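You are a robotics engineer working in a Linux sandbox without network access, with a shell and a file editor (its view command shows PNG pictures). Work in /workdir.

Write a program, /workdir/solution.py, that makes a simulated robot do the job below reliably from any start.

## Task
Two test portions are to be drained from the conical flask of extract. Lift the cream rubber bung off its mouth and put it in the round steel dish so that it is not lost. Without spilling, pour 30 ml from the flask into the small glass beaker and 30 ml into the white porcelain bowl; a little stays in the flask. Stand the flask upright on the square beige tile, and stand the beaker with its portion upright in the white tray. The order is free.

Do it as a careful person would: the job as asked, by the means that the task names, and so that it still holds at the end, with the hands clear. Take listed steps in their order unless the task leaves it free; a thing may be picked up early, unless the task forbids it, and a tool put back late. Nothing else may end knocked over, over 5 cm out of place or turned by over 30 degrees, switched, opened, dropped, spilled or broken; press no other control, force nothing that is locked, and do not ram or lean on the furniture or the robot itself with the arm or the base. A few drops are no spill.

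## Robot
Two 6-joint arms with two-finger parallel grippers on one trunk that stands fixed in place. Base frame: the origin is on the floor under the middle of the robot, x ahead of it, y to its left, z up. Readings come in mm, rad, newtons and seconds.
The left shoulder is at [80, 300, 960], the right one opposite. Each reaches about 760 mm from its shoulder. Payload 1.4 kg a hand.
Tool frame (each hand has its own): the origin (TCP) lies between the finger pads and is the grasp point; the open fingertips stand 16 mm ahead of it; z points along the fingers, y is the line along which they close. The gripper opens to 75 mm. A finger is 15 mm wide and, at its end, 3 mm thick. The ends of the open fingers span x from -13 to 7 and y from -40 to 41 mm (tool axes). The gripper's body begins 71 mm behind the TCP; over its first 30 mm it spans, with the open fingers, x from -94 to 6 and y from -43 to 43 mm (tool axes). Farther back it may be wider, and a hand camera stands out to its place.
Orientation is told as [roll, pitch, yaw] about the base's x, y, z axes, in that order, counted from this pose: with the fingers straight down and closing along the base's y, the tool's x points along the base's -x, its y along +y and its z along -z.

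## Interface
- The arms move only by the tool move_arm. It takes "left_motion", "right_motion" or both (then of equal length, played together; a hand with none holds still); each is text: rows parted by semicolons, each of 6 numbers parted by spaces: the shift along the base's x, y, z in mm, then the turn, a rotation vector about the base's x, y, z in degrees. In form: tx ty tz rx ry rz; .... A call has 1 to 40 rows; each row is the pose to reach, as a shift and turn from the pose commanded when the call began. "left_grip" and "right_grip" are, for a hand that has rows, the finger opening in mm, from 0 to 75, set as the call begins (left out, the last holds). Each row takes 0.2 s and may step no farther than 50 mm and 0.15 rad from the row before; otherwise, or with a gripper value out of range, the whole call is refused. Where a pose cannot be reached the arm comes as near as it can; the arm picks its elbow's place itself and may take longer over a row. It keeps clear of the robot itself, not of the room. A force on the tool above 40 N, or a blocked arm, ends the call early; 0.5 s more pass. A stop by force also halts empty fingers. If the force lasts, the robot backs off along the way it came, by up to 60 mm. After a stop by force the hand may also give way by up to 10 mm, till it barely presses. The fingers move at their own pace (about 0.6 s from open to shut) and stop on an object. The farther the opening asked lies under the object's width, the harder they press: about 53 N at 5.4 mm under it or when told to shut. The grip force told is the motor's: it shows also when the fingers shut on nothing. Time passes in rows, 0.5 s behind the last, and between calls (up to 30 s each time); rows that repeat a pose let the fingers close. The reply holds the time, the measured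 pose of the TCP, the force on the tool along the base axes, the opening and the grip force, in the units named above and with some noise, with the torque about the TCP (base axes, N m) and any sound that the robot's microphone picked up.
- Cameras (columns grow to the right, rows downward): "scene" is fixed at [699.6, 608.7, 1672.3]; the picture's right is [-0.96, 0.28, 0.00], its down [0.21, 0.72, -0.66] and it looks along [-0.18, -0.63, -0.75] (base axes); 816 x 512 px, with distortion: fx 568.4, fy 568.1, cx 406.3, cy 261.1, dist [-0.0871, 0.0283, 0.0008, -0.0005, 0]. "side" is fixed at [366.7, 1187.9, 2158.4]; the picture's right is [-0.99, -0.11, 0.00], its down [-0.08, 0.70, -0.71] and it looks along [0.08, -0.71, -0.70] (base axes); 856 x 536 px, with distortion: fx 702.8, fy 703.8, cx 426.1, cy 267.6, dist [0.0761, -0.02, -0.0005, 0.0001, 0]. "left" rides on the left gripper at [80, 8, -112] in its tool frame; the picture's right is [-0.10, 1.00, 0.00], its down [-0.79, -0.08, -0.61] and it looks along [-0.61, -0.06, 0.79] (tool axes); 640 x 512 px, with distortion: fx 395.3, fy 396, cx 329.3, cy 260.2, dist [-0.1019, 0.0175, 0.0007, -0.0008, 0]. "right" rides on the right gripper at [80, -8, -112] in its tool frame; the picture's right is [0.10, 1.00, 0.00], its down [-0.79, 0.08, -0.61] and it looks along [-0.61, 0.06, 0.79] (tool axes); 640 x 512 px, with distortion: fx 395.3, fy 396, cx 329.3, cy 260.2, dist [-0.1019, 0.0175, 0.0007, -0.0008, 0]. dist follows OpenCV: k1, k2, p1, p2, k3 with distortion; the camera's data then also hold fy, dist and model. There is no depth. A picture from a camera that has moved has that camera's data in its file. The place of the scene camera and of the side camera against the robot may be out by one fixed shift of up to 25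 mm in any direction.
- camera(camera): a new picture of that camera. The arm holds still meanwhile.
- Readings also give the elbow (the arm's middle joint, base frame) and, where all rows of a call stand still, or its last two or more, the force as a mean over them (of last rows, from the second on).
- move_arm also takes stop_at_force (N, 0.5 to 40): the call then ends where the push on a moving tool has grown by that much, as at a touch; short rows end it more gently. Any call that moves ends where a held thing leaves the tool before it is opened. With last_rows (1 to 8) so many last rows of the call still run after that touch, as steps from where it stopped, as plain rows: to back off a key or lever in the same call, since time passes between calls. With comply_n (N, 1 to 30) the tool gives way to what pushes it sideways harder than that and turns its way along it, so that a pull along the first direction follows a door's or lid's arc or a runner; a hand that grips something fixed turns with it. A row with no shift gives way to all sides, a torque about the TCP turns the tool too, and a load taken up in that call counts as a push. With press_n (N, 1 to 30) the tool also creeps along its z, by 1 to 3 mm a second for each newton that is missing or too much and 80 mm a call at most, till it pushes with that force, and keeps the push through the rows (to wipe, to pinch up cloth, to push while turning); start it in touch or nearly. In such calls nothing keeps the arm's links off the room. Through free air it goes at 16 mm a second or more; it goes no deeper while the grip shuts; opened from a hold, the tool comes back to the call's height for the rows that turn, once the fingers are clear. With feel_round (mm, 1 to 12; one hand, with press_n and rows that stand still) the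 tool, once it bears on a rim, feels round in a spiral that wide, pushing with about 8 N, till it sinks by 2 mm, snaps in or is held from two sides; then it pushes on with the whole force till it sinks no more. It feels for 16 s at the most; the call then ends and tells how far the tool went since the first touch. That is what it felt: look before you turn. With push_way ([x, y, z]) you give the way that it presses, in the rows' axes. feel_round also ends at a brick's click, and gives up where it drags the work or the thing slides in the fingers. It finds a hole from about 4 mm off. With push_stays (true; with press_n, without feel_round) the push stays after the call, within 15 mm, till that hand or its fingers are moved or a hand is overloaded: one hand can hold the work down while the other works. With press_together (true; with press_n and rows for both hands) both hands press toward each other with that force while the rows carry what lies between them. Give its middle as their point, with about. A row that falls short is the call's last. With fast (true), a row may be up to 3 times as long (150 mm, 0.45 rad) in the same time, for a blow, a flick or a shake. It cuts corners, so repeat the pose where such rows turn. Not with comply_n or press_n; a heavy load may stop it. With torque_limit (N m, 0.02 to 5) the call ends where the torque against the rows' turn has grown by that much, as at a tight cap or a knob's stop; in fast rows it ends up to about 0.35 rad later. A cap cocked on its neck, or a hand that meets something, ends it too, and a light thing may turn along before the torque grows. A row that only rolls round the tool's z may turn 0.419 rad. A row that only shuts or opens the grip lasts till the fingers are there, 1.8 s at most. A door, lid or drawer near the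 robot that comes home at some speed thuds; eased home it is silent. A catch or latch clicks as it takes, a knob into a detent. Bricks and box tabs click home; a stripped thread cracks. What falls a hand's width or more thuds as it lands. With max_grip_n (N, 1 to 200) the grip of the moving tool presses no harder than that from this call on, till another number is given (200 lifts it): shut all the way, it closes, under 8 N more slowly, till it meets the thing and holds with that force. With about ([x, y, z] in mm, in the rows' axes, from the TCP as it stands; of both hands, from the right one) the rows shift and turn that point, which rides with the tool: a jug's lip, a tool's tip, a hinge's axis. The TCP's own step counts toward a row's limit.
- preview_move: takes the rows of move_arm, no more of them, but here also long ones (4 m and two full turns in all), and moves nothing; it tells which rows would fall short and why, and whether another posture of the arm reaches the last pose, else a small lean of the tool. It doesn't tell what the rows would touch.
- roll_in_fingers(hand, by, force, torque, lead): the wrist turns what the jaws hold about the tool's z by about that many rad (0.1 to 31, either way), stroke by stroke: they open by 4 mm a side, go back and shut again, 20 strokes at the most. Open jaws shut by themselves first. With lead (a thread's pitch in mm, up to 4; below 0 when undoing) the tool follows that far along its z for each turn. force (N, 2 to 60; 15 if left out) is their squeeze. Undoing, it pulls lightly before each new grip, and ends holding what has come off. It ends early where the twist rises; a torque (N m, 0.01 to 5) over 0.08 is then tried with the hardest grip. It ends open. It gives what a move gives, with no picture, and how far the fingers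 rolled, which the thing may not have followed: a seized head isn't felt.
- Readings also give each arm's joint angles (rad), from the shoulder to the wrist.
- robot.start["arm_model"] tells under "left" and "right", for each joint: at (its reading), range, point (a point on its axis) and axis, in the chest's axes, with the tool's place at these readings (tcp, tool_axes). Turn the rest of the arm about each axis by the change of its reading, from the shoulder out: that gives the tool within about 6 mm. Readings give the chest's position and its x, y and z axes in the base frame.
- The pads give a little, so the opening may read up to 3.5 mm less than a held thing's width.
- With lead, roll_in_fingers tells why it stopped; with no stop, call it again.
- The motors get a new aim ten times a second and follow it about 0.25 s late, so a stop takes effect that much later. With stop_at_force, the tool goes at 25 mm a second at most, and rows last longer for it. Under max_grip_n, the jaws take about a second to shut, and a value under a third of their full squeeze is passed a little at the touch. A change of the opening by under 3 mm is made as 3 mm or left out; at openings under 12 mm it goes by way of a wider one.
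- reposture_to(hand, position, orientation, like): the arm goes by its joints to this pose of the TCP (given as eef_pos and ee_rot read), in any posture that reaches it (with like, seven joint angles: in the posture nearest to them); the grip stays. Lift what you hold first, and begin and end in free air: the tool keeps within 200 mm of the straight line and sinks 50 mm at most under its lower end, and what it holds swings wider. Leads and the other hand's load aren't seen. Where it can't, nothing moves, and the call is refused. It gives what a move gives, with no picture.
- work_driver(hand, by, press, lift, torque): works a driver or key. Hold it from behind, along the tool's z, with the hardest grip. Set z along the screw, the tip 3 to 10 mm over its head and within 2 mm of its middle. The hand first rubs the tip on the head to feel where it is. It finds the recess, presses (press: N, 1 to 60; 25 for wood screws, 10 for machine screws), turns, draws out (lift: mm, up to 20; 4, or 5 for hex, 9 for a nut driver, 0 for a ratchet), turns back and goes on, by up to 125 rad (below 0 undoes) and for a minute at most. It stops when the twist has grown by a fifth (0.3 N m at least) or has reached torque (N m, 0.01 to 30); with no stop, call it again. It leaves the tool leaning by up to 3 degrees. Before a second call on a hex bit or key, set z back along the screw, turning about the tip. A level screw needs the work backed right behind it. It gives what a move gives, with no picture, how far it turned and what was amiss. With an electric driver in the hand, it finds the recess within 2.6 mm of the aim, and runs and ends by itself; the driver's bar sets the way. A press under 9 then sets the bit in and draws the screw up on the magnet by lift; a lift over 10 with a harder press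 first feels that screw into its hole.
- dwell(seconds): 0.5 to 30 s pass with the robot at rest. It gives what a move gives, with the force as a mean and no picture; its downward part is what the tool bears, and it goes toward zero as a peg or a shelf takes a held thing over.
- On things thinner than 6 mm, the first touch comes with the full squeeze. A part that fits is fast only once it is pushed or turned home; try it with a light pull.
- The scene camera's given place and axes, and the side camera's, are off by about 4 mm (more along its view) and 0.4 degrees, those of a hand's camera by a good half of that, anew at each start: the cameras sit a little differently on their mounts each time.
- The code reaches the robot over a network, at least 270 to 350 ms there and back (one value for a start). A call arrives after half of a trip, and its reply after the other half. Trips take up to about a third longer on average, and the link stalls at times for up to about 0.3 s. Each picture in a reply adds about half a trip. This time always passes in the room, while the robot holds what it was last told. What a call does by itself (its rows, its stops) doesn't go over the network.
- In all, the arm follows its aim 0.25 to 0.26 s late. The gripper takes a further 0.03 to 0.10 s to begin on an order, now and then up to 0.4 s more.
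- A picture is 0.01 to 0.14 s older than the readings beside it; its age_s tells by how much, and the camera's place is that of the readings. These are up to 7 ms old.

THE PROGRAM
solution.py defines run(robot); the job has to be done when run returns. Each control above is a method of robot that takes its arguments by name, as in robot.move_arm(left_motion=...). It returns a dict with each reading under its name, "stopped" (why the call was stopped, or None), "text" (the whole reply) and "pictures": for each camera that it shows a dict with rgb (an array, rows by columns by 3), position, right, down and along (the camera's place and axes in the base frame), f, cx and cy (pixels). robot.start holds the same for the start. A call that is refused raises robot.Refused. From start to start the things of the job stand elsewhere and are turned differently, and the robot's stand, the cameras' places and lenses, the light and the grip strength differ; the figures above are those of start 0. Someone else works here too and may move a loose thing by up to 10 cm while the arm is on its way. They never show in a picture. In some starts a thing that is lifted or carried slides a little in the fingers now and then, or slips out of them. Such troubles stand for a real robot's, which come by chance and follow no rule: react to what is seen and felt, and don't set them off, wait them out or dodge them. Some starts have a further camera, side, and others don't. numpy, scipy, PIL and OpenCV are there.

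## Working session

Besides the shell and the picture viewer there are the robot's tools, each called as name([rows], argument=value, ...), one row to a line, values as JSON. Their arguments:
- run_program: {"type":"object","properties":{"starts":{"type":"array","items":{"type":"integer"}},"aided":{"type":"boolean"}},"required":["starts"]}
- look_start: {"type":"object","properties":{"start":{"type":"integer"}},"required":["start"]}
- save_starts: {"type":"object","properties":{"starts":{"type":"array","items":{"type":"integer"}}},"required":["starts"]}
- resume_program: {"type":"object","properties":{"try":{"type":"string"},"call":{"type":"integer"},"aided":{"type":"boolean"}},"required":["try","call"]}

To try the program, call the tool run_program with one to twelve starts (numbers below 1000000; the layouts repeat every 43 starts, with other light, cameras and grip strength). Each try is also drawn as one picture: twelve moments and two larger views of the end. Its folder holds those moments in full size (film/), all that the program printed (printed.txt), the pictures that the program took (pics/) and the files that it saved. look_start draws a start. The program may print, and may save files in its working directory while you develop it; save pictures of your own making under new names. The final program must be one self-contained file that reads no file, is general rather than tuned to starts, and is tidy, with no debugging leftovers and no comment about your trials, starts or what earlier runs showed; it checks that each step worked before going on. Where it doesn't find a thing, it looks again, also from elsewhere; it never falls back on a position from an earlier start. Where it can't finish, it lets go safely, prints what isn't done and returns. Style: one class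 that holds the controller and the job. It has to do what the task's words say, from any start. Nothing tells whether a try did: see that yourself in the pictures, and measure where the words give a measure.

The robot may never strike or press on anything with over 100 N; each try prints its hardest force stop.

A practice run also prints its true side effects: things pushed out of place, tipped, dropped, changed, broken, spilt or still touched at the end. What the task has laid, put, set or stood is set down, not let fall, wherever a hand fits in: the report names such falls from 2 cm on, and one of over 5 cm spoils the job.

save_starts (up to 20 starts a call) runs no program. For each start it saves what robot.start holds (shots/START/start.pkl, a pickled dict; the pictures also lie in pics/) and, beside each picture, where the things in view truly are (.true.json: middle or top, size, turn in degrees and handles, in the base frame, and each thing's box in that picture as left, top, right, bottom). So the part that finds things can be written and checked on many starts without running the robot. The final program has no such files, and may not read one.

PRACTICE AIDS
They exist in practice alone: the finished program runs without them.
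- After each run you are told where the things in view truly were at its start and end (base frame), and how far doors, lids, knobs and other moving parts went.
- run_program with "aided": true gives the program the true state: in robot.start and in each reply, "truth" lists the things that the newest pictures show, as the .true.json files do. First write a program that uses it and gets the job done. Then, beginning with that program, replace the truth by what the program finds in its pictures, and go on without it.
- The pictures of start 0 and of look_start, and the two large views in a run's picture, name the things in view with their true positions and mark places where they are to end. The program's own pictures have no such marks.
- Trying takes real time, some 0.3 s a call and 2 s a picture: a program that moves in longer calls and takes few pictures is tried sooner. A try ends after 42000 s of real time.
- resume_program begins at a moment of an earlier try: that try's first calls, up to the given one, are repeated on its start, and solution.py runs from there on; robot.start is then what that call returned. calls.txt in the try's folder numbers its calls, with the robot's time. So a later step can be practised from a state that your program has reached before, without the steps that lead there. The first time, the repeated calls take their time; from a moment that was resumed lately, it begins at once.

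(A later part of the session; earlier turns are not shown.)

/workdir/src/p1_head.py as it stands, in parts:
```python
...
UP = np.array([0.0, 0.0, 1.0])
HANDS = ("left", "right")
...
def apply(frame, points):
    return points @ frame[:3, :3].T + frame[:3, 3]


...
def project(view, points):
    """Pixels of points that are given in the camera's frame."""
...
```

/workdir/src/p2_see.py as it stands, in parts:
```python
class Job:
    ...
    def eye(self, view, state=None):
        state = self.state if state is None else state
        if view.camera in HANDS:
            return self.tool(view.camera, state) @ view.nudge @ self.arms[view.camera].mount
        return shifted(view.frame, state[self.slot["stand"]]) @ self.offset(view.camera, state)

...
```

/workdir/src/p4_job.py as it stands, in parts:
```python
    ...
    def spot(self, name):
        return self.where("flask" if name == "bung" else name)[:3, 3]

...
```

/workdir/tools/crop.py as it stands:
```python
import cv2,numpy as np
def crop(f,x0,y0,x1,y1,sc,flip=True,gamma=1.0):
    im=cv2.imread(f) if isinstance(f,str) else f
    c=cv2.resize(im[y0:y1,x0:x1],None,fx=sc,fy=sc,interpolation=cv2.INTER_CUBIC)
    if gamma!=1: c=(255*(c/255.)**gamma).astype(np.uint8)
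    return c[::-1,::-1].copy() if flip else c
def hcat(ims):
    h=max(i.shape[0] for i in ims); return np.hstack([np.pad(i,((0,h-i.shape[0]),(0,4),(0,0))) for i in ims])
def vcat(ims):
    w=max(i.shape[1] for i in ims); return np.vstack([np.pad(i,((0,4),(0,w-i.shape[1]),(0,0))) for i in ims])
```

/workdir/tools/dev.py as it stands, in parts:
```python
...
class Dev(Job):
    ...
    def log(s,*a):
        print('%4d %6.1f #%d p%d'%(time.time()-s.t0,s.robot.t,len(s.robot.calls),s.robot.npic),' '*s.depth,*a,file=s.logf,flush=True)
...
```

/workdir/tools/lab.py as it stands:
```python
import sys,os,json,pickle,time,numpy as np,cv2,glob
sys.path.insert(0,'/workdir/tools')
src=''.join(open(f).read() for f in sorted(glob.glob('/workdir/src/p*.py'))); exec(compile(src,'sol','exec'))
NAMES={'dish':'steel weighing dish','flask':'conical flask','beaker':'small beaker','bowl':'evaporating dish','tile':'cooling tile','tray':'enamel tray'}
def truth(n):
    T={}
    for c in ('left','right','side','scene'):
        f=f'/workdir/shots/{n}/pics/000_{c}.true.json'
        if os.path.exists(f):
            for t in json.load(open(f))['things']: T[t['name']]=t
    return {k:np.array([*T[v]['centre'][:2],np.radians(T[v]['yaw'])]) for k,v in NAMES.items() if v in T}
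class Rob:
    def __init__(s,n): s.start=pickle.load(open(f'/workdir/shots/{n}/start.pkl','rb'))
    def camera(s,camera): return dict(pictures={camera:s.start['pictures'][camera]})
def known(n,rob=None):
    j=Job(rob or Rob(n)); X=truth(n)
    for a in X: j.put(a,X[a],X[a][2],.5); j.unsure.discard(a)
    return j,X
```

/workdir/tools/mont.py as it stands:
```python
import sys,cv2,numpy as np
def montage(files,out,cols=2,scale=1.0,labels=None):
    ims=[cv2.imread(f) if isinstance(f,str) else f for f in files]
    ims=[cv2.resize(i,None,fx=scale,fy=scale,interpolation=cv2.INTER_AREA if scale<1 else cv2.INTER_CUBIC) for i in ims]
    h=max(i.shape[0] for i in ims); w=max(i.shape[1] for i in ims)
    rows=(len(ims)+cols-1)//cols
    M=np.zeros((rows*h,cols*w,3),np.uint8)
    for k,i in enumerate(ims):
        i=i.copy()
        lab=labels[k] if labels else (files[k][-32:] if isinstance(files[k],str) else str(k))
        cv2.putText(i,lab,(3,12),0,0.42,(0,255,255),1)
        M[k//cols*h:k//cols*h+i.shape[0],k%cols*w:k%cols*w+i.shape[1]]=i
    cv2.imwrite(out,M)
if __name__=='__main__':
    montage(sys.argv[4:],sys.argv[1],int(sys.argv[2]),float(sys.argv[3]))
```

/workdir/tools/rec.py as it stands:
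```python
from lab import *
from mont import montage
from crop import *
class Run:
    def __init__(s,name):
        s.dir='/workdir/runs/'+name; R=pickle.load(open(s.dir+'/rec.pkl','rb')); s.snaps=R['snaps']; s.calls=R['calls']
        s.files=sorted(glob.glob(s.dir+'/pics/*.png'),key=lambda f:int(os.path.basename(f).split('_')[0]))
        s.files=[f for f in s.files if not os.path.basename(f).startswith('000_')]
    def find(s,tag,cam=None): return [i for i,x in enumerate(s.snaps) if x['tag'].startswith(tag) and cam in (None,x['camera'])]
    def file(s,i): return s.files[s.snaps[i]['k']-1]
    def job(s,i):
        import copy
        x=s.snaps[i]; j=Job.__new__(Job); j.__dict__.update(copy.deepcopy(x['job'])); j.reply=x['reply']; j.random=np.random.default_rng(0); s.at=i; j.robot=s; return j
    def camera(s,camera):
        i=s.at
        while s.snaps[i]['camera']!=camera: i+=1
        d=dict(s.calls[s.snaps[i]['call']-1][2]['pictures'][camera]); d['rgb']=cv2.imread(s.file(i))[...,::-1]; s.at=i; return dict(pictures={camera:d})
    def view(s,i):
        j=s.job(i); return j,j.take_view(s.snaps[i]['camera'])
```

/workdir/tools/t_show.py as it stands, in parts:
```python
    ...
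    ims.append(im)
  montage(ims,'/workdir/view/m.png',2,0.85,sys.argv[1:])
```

```bash
cd /workdir; cat > tools/lg.sh <<'E'
sed 's/try\[[^ ]* tie\[[^ ]* //; s/dih\[[^ ]* //' /workdir/runs/$1/log.txt | cut -c1-${2:-175}
E
bash tools/lg.sh 011_start27 | tail -22 | head -15; for n in 18 1 0 15 29; do echo $n; grep "pick right flask\|plan\|pour b" runs/011_start$n/log.txt | sed 's/.*p[0-9]* *pour/pour/; s/try.*flk/flk/; s/ber\[.*//; s/dih\[.*//' | sed -n '1,3p;$p' | cut -c1-120 | tr '\n' ';'; echo; tail -1 runs/011_start$n/log.txt; done; cd tools;  python - <<'E'
from rec import *
def around(r,i,pt,size,sc,lab=''):
    j,v=r.view(i); u=project(v,apply(np.linalg.inv(j.eye(v)),pt(j))); x,y=int(u[0]),int(u[1]); im=np.pad(v.rgb[...,::-1],((size,size),(size,size),(0,0)))
    c=crop(im,x,y,x+2*size,y+2*size,sc,flip=v.camera in HANDS,gamma=.8); cv2.putText(c,lab+r.snaps[i]['tag']+' '+v.camera,(3,12),0,.45,(0,255,255),1); return c
rows=[]
for n in (18,1,15):
    r=Run('011_start%d'%n); I=r.find('pour bowl','left')
    rows.append(hcat([around(r,i,lambda j:j.spot('bowl')+UP*35,80,1.6,'%d '%n) for i in (I[2],I[4],I[6],r.find('back','left')[0])]+[crop(r.file(r.find('pour','right')[-1]),150,40,440,400,.71,False)]))
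cv2.imwrite('/workdir/view/m.png',vcat(rows))
E
```

```text
 210  107.3 #68 p42    look ('right',)  tie[-1,1,1] flk[-2,0,1] try[-3,0,1] bol[-1,0,0] ber[-1,1,1] | tie 0.69 flk 0.66 try 0.68 bol 0.40 dih 0.70 ber 0.03
 213  112.0 #69 p42    straight right -> True [638, -75, 896] dip 26 w 74.4 err [0.9, -1.4, 0.4] 0.4
 217  112.0 #72 p45    look ('right',)  tie[-1,1,1] flk[-2,-1,1] try[-3,0,1] bol[-1,0,0] ber[-1,1,1] | tie 0.74 flk 0.66 try 0.66 bol 0.41 dih 0.70 ber 0.07
 217  112.0 #72 p45    settle right -> 1.4 [638, -75, 895] dip 26 w 74.4 err [0.7, -1.1, 0.4] 0.3
 217  112.0 #72 p45   reach_for right flask -> True [638, -75, 895] dip 26 w 74.4
 222  116.6 #73 p45   grip right -> 37.0 [638, -75, 896] dip 26 w 37.0
 233  121.7 #75 p45   straight right -> True [633, -78, 936] dip 26 w 37.6 err [-1.2, 0.4, 3.0] 0.3
 239  121.7 #78 p48   look ('right',)  tie[-1,2,0] flk[5,3,29] tilt 0.4/2 try[-3,0,1] bol[-2,0,0] ber[-1,1,1] | flk 0.08 tie 0.70 try 0.66 bol 0.77 dih 0.71 ber 0.00
 239  121.7 #78 p48  pick right flask -> True [633, -79, 934] dip 26 w 37.6
 239  121.7 #78 p48  plan bowl namespace(heading=np.float64(1.772768246252809), side=0.6108652381980153, height=22)
 248  126.5 #79 p48   SHORT stopped in row 7 (right hand): the held thing left the tool; the commanded pose is now the measured one []
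 248  126.5 #79 p48  travel right -> False [603, -86, 964] dip 23 w 0.0 err [-107.6, -35.6, 17.9] 34.0
 248  126.5 #79 p48  Traceback (most recent call last):
  File "solution.py", line 1325, in main
    try: script(job)
18
 223  115.9 #78 p48  pick right flask -> True [657, 20, 931] dip 19 w 37.8; 223  115.9 #78 p48  plan bowl namespace(heading=np.float64(1.663324029953483), side=1.0471975511965976, height=22);pour bowl 87.0  flk[-10,-1,1] tilt 86.8/86 ;pour bowl 95.0  flk[-11,-1,2] tilt 95.5/95 ;
 755  228.7 #157 p101  end
1
 247  120.6 #78 p48  pick right flask -> True [695, -17, 916] dip 33 w 48.4; 247  120.6 #78 p48  plan bowl namespace(heading=np.float64(2.2762484667073837), side=1.0471975511965976, height=38);pour bowl 87.0  flk[3,-1,-1] tilt 87.1/87 ;pour bowl 95.0  flk[2,-3,-3] tilt 95.1/94 ;
 831  235.3 #156 p101  end
0
 243  124.5 #79 p48  pick right flask -> True [700, -74, 928] dip 19 w 38.9; 243  124.5 #79 p48  plan beaker namespace(heading=np.float64(1.6726309008198803), side=1.0471975511965976, height=22);pour beaker 97.0  flk[-11,-3,0] tilt 96.9/98 ;pour beaker 97.0  flk[-10,-5,2] tilt 97.3/99 ;
 656  229.3 #143 p91  end
15
 239  116.0 #76 p48  pick right flask -> True [677, 62, 913] dip 19 w 44.8; 239  116.0 #76 p48  plan bowl namespace(heading=np.float64(2.017703784235768), side=1.0471975511965976, height=22);pour bowl 87.0  flk[-4,0,0] tilt 87.2/87 [ 1.1 -0.   1.1];pour bowl 95.0  flk[-3,-2,-2] tilt 95.3/95 [-1.2 -0.2 -1.9];
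 776  231.2 #155 p101  end
29
 235  116.0 #79 p48  pick right flask -> True [694, -88, 941] dip 19 w 38.1; 235  116.0 #79 p48  plan beaker namespace(heading=np.float64(1.7983134978095632), side=0.7853981633974483, height=22);pour beaker 87.0  flk[-33,-42,36] tilt 87.6/52 [1.2 1.8 0.4];pour beaker 95.0  flk[-38,-50,45] tilt 95.4/51 [ 0.6  0.2 -0.2];
 492  232.4 #158 p101  end
```

View /workdir/view/m.png

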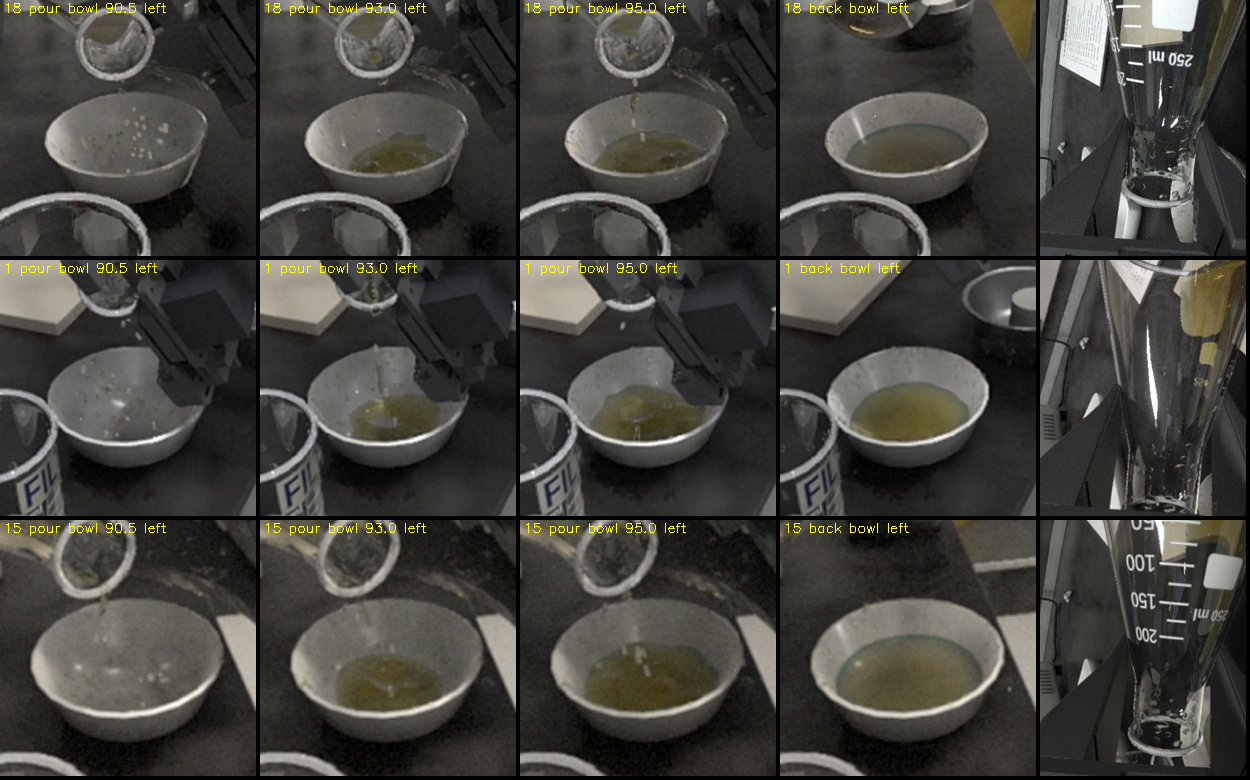

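```bash
cd /workdir; ls; ls src tools; wc -l src/*.py; cat src/p1_head.py
```

```text
pics
runs
shots
solution.py
src
start0
tools
view
src:
p1_head.py
p2_see.py
p3_move.py
p4_job.py

tools:
cal1.py
cal2.py
cal3.py
cal_finger.py
crop.py
dev.py
dog.py
e_cal.py
e_grasp.py
exp2.py
exp3.py
exp_base.py
fit0.py
k1.py
kin.py
lab.py
lg.sh
list.py
m1.py
m2.py
mk.sh
mock.py
mock0.py
mockrun.py
mont.py
rec.py
replay.py
t_search.py
t_show.py
vis0.py
x_pour1.py
x_pour2.py
  446 src/p1_head.py
  320 src/p2_see.py
  180 src/p3_move.py
  313 src/p4_job.py
 1259 total
"""Drain two 30 ml portions from a conical flask with a two-armed robot.

Lengths are in mm and poses are 4 x 4 matrices in the base frame. One Kalman filter holds the
places of the things together with the errors of the cameras and of the arms' joint readings;
every picture refines it by fitting the things' contours.
"""
from types import SimpleNamespace

import cv2
import numpy as np
from scipy.spatial.distance import cdist

UP = np.array([0.0, 0.0, 1.0])
HANDS = ("left", "right")
JOINTS = [0, 1, 3, 4, 5, 6]
DEG = np.pi / 180

# The bench: height of its top, and the part of it where the job's things are looked for.
BENCH = 788.0
WORK_AREA = ((430, 880), (-440, 480))

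# Each thing as a stack of (half width, height), the widest first; all but two are round.
BULK = {
    "tray": [(90, 22)],
    "tile": [(75, 12)],
    "bowl": [(43, 33)],
    "dish": [(43, 34)],
    "flask": [(41, 45), (33, 75), (26, 105), (20, 138)],
    "beaker": [(28, 72)],
}
HALF_SIDES = {"tray": (129.8, 89.8), "tile": (74.8, 74.8)}
FLASK_HEIGHT, BUNG_HEIGHT, LIP_RADIUS = 138.0, 26.0, 16.5
FLOORS = {"tile": 12.0, "tray": 3.0, None: 0.0}

# How a thing is taken: the squeeze (N), its weight (N), and the holds, the best
# first: height of the tool's point, how far that stops short of the axis, dip of the fingers.
GRASPS = {
    "bung": SimpleNamespace(force=20, weight=0.3,
                            holds=((153, 2, 24), (153, 2, 34), (153, 3, 14), (152, 5, 5))),
    "flask": SimpleNamespace(force=200, weight=2.05,
                             holds=((105, 5, 18), (105, 5, 26), (106, 5, 34), (108, 6, 10), (114, 8, 3))),
    "beaker": SimpleNamespace(force=25, weight=0.5,
                              holds=((46, 0, 42), (46, 0, 52), (54, 0, 35), (46, 0, 62), (58, 3, 28))),
}
WATCH_ANGLES = {"beaker": 24, "bowl": 46}
POUR_SIDES = (60, 50, 70, -55, -68)
# How far before a vessel's middle the flask's lip is held, as the stream leaves it in an arc.
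SETBACK = {"beaker": 11.0, "bowl": 17.0}

# Kinds of contour: bright inside and dark outside, a thin bright line, an edge of either sense;
# then the tints that the inside and the surroundings of a thing may have.
STEP, LINE, EDGE, WHITE, BEIGE, AMBER, STEEL, DARK = range(8)

# The arm: stiffness (N mm / rad) and friction (as an angle of lag) of its joints.
STIFFNESS = np.array([80e3, 80e3, 80e3, 10e3, 10e3, 10e3])
FRICTION = np.array([0.18, 0.65, 0.5, 0.4, 0.32, 0.3]) * DEG
ARM_GAP = 35.0
# Corners of a finger (tool x, distance from its pad, tool z).
FINGER = np.array([[4, 0, 17], [-7, 0, 16], [-7, 3, 16], [3, 8, -7], [-22, 0, 0], [-22, 6, 0],
                   [-36, 0, -19], [-36, 12, -19], [4, 16, -30], [-52, 0, -43], [-52, 20, -43],
                   [5, 25, -52], [4, 25, -65], [4, 0, -62], [-30, 25, -62], [-65, 25, -62],
                   [-65, 0, -62]], float)
# The outer and the inner edge of a finger as its camera sees them.
FINGER_EDGES = (np.array([[6.1, 21.1, -44.9], [5.9, 7.4, -11.4], [5.9, 2.9, 13.6]]),
                np.array([[-7.7, 0, 12.9], [-15.6, 0, 4.5], [-20.6, 0, -2.7], [-38.7, 0, -32.7]]))
# The rest of the hand, with its camera, as balls (tool x, y, z, radius).
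HAND_BALLS = np.array([[x, y, -84, 15] for x in (-8, -44, -80) for y in (-36, 0, 36)]
                      + [[-43, 0, z, 34] for z in (-120, -150, -180)]
                      + [[80, 0, -116, 25], [50, 0, -125, 10], [20, 0, -135, 10]], float)


# ---------------------------------------------------------------- geometry

def rotation(vector):
    return cv2.Rodrigues(np.asarray(vector, float))[0]


def rotation_vector(matrix):
    return cv2.Rodrigues(np.ascontiguousarray(matrix[:3, :3]))[0].ravel()


def pose(position=(0, 0, 0), turn=(0, 0, 0)):
    """A pose from a position and a rotation vector or matrix."""
    result = np.eye(4)
    result[:3, :3] = turn if np.ndim(turn) == 2 else rotation(turn)
    result[:3, 3] = position
    return result


def apply(frame, points):
    return points @ frame[:3, :3].T + frame[:3, 3]


def shifted(frame, shift):
    return pose(shift) @ frame


def backed(frame, distance):
    """A tool pose drawn back along its fingers."""
    return frame @ pose([0, 0, -distance])


def gap(goal, frame):
    """The shift and the rotation vector that take frame to goal."""
    return np.r_[goal[:3, 3] - frame[:3, 3], rotation_vector(goal[:3, :3] @ frame[:3, :3].T)]


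def pointing(heading, dip):
    """Tool axes for fingers that point along a heading, dip below level, and close sideways."""
    return rotation(UP * heading) @ rotation([0, dip - np.pi / 2, 0]) @ np.diag([-1.0, 1.0, -1.0])


def read_pose(reply, hand):
    roll, pitch, yaw = reply[hand + "_ee_rot"]
    axes = rotation(UP * yaw) @ rotation([0, pitch, 0]) @ rotation([roll, 0, 0])
    return pose(reply[hand + "_eef_pos"], axes @ pointing(0, np.pi / 2))


def squared_up(axes):
    """The rotation nearest to three rounded axes."""
    left, _, right = np.linalg.svd(np.transpose(axes))
    return left @ right


def camera_pose(picture):
    return pose(picture["position"], squared_up([picture[k] for k in ("right", "down", "along")]))


def make_arm(start, hand):
    """The chain of one arm in the base frame, with its camera's place on the tool."""
    model = start["arm_model"][hand]
    chest = pose(start["chest position"], squared_up(start["chest axes"]))
    axes = np.array(model["axis"], float)[JOINTS] @ chest[:3, :3].T
    limits = np.array(model["range"], float)[JOINTS] + [0.03, -0.03]
    limits[2, 0] = 0.45
    mount = np.linalg.inv(read_pose(start, hand)) @ camera_pose(start["pictures"][hand])
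    return SimpleNamespace(
        zero=np.array(model["at"], float)[JOINTS], limits=limits,
        points=apply(chest, np.array(model["point"], float)[JOINTS]),
        axes=axes / np.linalg.norm(axes, axis=1)[:, None],
        home=chest @ pose(model["tcp"], squared_up(model["tool_axes"])),
        told_mount=mount, mount=mount, aim=np.array(model["at"], float)[JOINTS], held=None, weight=0.0)


def chain(arm, angles):
    """The tool's pose, and a point on each joint with its axis."""
    turn, shift = np.eye(3), np.zeros(3)
    points, axes = np.empty((6, 3)), np.empty((6, 3))
    for i in range(6):
        points[i], axes[i] = turn @ arm.points[i] + shift, turn @ arm.axes[i]
        turn = turn @ rotation(arm.axes[i] * (angles[i] - arm.zero[i]))
        shift = points[i] - turn @ arm.points[i]
    return pose(shift, turn) @ arm.home, points, axes


def solve_arm(arm, goal, angles):
    """Joint angles that bring the tool nearest to goal, and whether they reach it."""
    scale = np.array([1, 1, 1, 200, 200, 200])
    for _ in range(30):
        tool, points, axes = chain(arm, angles)
        error = gap(goal, tool) * scale
        if np.linalg.norm(error) < 0.05:
            break
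        slope = np.c_[np.cross(axes, tool[:3, 3] - points), axes].T * scale[:, None]
        step = np.linalg.solve(slope.T @ slope + 20 * np.eye(6), slope.T @ error)
        moved = np.clip(angles + step / max(1, np.abs(step).max() / 0.4), *arm.limits.T)
        if np.abs(moved - angles).max() < 2e-5:
            break
        angles = moved
    return angles, np.linalg.norm(error) < 0.5


def swing(base, start, goal):
    """Poses from start to goal on a way that swings round the upright axis through base."""
    ends = []
    for frame in (start, goal):
        heading = np.arctan2(*(frame[1::-1, 3] - base[1::-1]))
        ends.append((heading, np.linalg.inv(pose(base, UP * heading)) @ frame))
    (first, near), (last, far) = ends
    change, direct = gap(far, near), gap(goal, start)
    count = int(max(np.linalg.norm(direct[:3]) / 15, np.linalg.norm(direct[3:]) / 0.08)) + 1
    return [pose(base, UP * (first + share * (last - first)))
            @ pose(near[:3, 3] + share * change[:3], rotation(share * change[3:]) @ near[:3, :3])
            for share in np.arange(1, count + 1) / count]


def paced(arm, path, speed):
    """A joint path resampled into rows that ease in and out; speed is in mm a row."""
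    path = np.array(path)
    tools = [chain(arm, angles)[0] for angles in path]
    steps = [gap(after, before) for before, after in zip(tools, tools[1:])]
    lengths = [max(np.linalg.norm(step[:3]), 300 * np.linalg.norm(step[3:]), 1e-6) for step in steps]
    way = np.r_[0, np.cumsum(lengths)]
    count = max(int(way[-1] / speed) + 4, 4)
    pace = np.minimum(np.minimum(np.arange(count), np.arange(count)[::-1]) + 1, 4)
    marks = np.cumsum(pace) / pace.sum() * way[-1]
    return np.array([np.interp(marks, way, joint) for joint in path.T]).T


def held_width(name, grip):
    """The opening that the fingers have on a thing with this pose in the tool's frame."""
    if name == "flask":
        return np.interp(np.linalg.inv(grip)[2, 3], [26, 112], [74, 34])
    return {"bung": 32.0, "beaker": 52.0}[name]


def finger_points(opening, side):
    return (FINGER + [0, opening / 2, 0]) * [1, side, 1]


def hand_balls(opening):
    """Balls (x, y, z, radius) that cover the hand, in the tool's frame."""
    corners = np.vstack([finger_points(opening, side) for side in (1, -1)])
    return np.vstack([np.c_[corners, np.ones(len(corners))], HAND_BALLS])


def link_balls(points):
    """Balls that cover the links between the joints."""
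    share = np.linspace(0, 1, 6)[:, None]
    centres = np.vstack([points[i] + share * (points[i + 1] - points[i]) for i in range(1, 5)])
    return np.c_[centres, np.full(len(centres), 42.0)]


def moved_balls(frame, balls):
    return np.c_[apply(frame, balls[:, :3]), balls[:, 3]]


def apart(balls, others):
    """The least distance between two sets of balls."""
    return (cdist(balls[:, :3], others[:, :3]) - balls[:, 3:] - others[:, 3]).min()


def in_sight(eye, points, balls):
    """For each point, whether the way to it from the eye misses all the balls."""
    rays, centres = points - eye, balls[:, :3] - eye
    share = np.clip(rays @ centres.T / np.square(rays).sum(1)[:, None], 0, 1)
    return (np.linalg.norm(share[..., None] * rays[:, None] - centres, axis=2) > balls[:, 3]).all(1)


def thing_balls(name):
    """Balls that cover a carried thing, in its own frame."""
    levels = {"flask": [(33, 8, 8), (24, 35, 12), (14, 70, 14), (4, 100, 15), (14, 134, 5)],
              "beaker": [(19, 6, 6), (15, 35, 11), (22, 67, 6)]}[name]
    return np.vstack([np.c_[ring(radius, height, 0, 10)[:, :3], np.full(10, size)]
                      for radius, height, size in levels])


# ---------------------------------------------------------------- contours and pictures

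def ring(radius, height, kind, count=40):
    """Rows of point, tangent and kind along a level circle."""
    angle = (np.arange(count) + 0.5) * 2 * np.pi / count
    cos, sin, one = np.cos(angle), np.sin(angle), np.ones(count)
    return np.c_[radius * cos, radius * sin, height * one, -sin, cos, 0 * one, kind * one]


def flanks(low, high, eye, kind, count):
    """The two side outlines of a cone between two (radius, height) circles."""
    radius, height = np.linspace(low, high, count).T
    taper = (high[0] - low[0]) / (high[1] - low[1])
    spread = np.arccos(np.clip((low[0] - taper * (low[1] - eye[2])) / np.hypot(*eye[:2]), -1, 1))
    rows = []
    for side in (1, -1):
        angle = np.arctan2(eye[1], eye[0]) + side * spread
        out = np.array([np.cos(angle), np.sin(angle)])
        rows.append(np.c_[np.outer(radius, out), height,
                          np.tile([*(side * taper * out), side, kind], (count, 1))])
    return np.vstack(rows)


def rectangle(half_sides, height, corner, kind, count):
    """Rows along the sides of a level rectangle, short of its corners."""
    rows = []
    for k in range(4):
        out, along = rotation(UP * k * np.pi / 2).T[:2]
        reach = half_sides[1 - k % 2] - corner
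        points = out * half_sides[k % 2] + np.outer(np.linspace(-reach, reach, count), along)
        rows.append(np.c_[points + UP * height, np.tile([*along, kind], (count, 1))])
    return np.vstack(rows)


def facing(rows, eye):
    """For each row of a level contour, the cosine between its outward side and the eye."""
    towards = eye[:2] - rows[:, :2]
    return (rows[:, 4] * towards[:, 0] - rows[:, 3] * towards[:, 1]) / np.hypot(*towards.T)


def contour(name, eye, capped, held):
    """The contours and tints that a thing shows to an eye, both in the thing's own frame."""
    if name == "tray":
        return np.vstack([rectangle(HALF_SIDES[name], 21, 22, STEP, 10), rectangle((108, 68), 12, 10, WHITE, 4),
                          rectangle((152, 112), 10, 30, DARK, 3)])
    if name == "tile":
        rows = rectangle(HALF_SIDES[name], 12, 6, STEP, 10)
        rows[facing(rows, eye) > 0, 2] = 0.8
        return np.vstack([rows, rectangle((60, 60), 12, 10, BEIGE, 5)])
    if name == "bowl":
        return np.vstack([ring(41.9, 32.5, STEP), ring(34, 32, WHITE, 20)])
    if name == "dish":
        return np.vstack([ring(42, 33.8, STEP), ring(39.5, 34, STEEL, 16), ring(22, 34, STEEL, 12),
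                          ring(54, 22, DARK, 12)])
    if name == "beaker":
        return np.vstack([ring(26.3, 70.9, LINE, 28), ring(22.3, 1.6, LINE, 32)])
    base, extract = ring(36.9, 1.8, LINE), ring(37, 8, AMBER, 36)
    parts = [base[facing(base, eye) > 0.3], flanks((37.5, 22), (21.5, 90), eye, EDGE, 10 if held else 5)]
    if not held:
        parts.append(extract[facing(extract, eye) > -0.1])
    if not capped:
        return np.vstack(parts + [ring(18.3, 136.8, LINE, 24)])
    top = ring(15.8, 164, EDGE, 20)
    skyline = (facing(top, eye) < 0) == (eye[2] > 164)
    return np.vstack(parts + [top[skyline], flanks((18.6, 142), (16.3, 161), eye, EDGE, 5), ring(9, 154, WHITE, 10)])


def finger_contour(opening):
    """The edges of both dark fingers, in the tool's frame."""
    rows = []
    for side in (1, -1):
        for edge in FINGER_EDGES:
            corners = (edge + [0, opening / 2, 0]) * [1, side, 1]
            for start, end in zip(corners, corners[1:]):
                count = int(np.linalg.norm(end - start) / 4) + 1
                points = np.linspace(start, end, count + 2)[1:-1]
                rows.append(np.c_[points, np.tile([*(side * (start - end) / 30), STEP], (count, 1))])
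    return np.vstack(rows)


def tints(brightness, yellowness):
    """For each pixel, how well it has each tint, from the log of its share of white and its colour."""
    bright, yellow = (brightness + 0.75) / 0.25, (yellowness - 0.075) / 0.03
    maps = [np.minimum(bright, 1 - yellow), np.minimum(bright, yellow),
            np.minimum((-0.5 - brightness) / 0.25, (yellowness - 0.05) / 0.06),
            np.minimum.reduce([(brightness + 1.4) / 0.25, (-0.2 - brightness) / 0.2, -yellow]),
            (-0.9 - brightness) / 0.3]
    return [np.clip(tint, -0.5, 1) for tint in maps]


def project(view, points):
    """Pixels of points that are given in the camera's frame."""
    depth = np.maximum(points[..., 2], 1e-3)
    x, y = np.clip(points[..., 0] / depth, -3, 3), np.clip(points[..., 1] / depth, -3, 3)
    k1, k2, p1, p2 = view.distortion[:4]
    square = np.minimum(x * x + y * y, 1.5)
    radial = 1 + square * (k1 + k2 * square)
    return np.stack([(x * radial + 2 * p1 * x * y + p2 * (square + 2 * x * x)) * view.focal[0] + view.centre[0],
                     (y * radial + 2 * p2 * x * y + p1 * (square + 2 * y * y)) * view.focal[1] + view.centre[1]], -1)


def sample(image, pixels):
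    """Values of an image at pixels; zero outside."""
    grid = pixels.astype(np.float32).reshape(-1, pixels.shape[-2], 2)
    values = cv2.remap(image, grid, None, cv2.INTER_LINEAR, borderMode=cv2.BORDER_CONSTANT)
    return values.reshape(pixels.shape[:-1] + image.shape[2:])


def trace(view, rows, frame):
    """Contour rows as a view has them: points in the camera's frame, outward normals and kinds."""
    points = apply(frame, rows[:, :3])
    tangent = project(view, points + 0.1 * rows[:, 3:6] @ frame[:3, :3].T) - project(view, points)
    tangent /= np.linalg.norm(tangent, axis=1)[:, None] + 1e-9
    return points, np.c_[-tangent[:, 1], tangent[:, 0]], rows[:, 6].astype(int)


def evidence(view, points, normals, kinds, slack):
    """How well a picture bears out each of many placings of a contour, allowing slack mm of error.

    Gives the supported share and the visible share of the contour. The support counts only as far
    as the edges and each of the tints agree.
    """
    scale = view.focal[0] / max(np.median(points[..., 2]), 60)
    shade = cv2.GaussianBlur(view.shade, (0, 0), np.clip(0.5 * slack * scale, 0.5, 5))
    pixels = project(view, points)
    reach = normals * np.clip((slack + 1.5) * scale, 1.8, 30)
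    inner, middle, outer = (sample(shade, pixels + k * reach) for k in (-1, 0, 1))
    step = (inner - outer) / 0.5
    line = (middle - np.maximum(inner, outer)) / 0.2
    response = np.where(kinds == STEP, step, np.where(kinds == LINE, line, np.maximum(np.abs(step), line)))
    response = np.clip(response, -0.2, 1)
    for kind in set(kinds[kinds >= WHITE]):
        response[:, kinds == kind] = sample(view.tints[kind - WHITE], pixels[:, kinds == kind])
    visible = sample(view.clear, pixels) * (points[..., 2] > 40)
    groups = np.array([np.maximum(kinds, EDGE) == kind for kind in set(np.maximum(kinds, EDGE))], float).T
    whole = (response * visible).sum(-1) / (visible.sum(-1) + 1e-6)
    weakest = (((response * visible) @ groups + whole[:, None]) / (visible @ groups + 1)).min(-1)
    return (whole + weakest) / 2 * visible.mean(-1), visible.mean(-1)


def edge_offsets(view, points, normals, kinds, reach):
    """For each contour point, how far along its normal the picture has the contour; nan for none."""
    pixels = project(view, points)
    steps = np.arange(-reach, reach + 0.01, 0.5)
    tangents = np.c_[normals[:, 1], -normals[:, 0]]

    def profile(extra):
        spots = pixels[:, None] + normals[:, None] * (steps + np.reshape(extra, (-1, 1)))[..., None]
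        return sum(sample(view.grey, spots + k * tangents[:, None]) for k in (-1.2, 0, 1.2)) / 3

    width = np.clip(1.8 * view.focal[0] / np.maximum(points[:, 2], 40), 1.5, 6)
    inner, outer = profile(-width), profile(width)
    line = profile(0) - (inner + outer) / 2 - np.abs(inner - outer) / 4
    step = profile(-0.8) - profile(0.8)
    response = np.where(kinds[:, None] == LINE, line, np.where(kinds[:, None] == STEP, step, np.abs(step)))
    before, peak, after = response[:, :-2], response[:, 1:-1], response[:, 2:]
    merit = ((peak >= before) & (peak > after) & (peak > 4)) * np.sqrt(np.abs(peak))
    merit *= np.exp(-(steps[1:-1] / reach) ** 2)
    best = np.arange(len(points)), merit.argmax(1)
    bend = np.minimum(before[best] - 2 * peak[best] + after[best], -1e-6)
    offsets = steps[1:-1][best[1]] + 0.25 * np.clip((before[best] - after[best]) / bend, -1, 1)
    usable = (merit[best] > 0) & (sample(view.clear, pixels) > 0.9) & (points[:, 2] > 40) & (kinds < WHITE)
    return np.where(usable, offsets, np.nan)


def contour_pull(view, points, normals, kinds, reach, pivot):
    """Normal equations for the shift, and the turn about pivot, that lay a contour on a picture."""
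    offsets = edge_offsets(view, points, normals, kinds, reach)
    good = np.isfinite(offsets)
    points, normals, offsets = points[good], normals[good], offsets[good]
    moves = project(view, points + np.eye(3)[:, None] * 0.1) - project(view, points)
    across = (moves * normals).sum(-1).T / 0.1
    rows = np.c_[across, np.cross(points - pivot, across)]
    trust = 1.2 / (1 + (3 * offsets / reach) ** 2)
    return rows.T @ (rows * trust[:, None]), rows.T @ (trust * offsets)


def drift(points, twists):
    """Points after small motions (shift, rotation vector) of their frame; one set per motion."""
    return points + twists[:, None, :3] + np.cross(twists[:, None, 3:], points)


def footprint_distance(name, frame, spots):
    """Level distance from spots to the footprint of a thing; negative inside."""
    local = (spots[..., :2] - frame[:2, 3]) @ frame[:2, :2]
    if name in HALF_SIDES:
        return (np.abs(local) - HALF_SIDES[name]).max(-1)
    return np.linalg.norm(local, axis=-1) - BULK[name][0][0]


def ball_distance(name, frame, balls, extra_height=0.0):
    """The least distance from balls to a standing thing."""
    aside = footprint_distance(name, frame, balls) + BULK[name][0][0]
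    radii, heights = np.array(BULK[name], float).T
    heights[-1] += extra_height
    out, over = aside[:, None] - radii, balls[:, 2:3] - frame[2, 3] - heights
    distance = np.where((out > 0) & (over > 0), np.hypot(out, over), np.maximum(out, over))
    return (distance - balls[:, 3:]).min()
```

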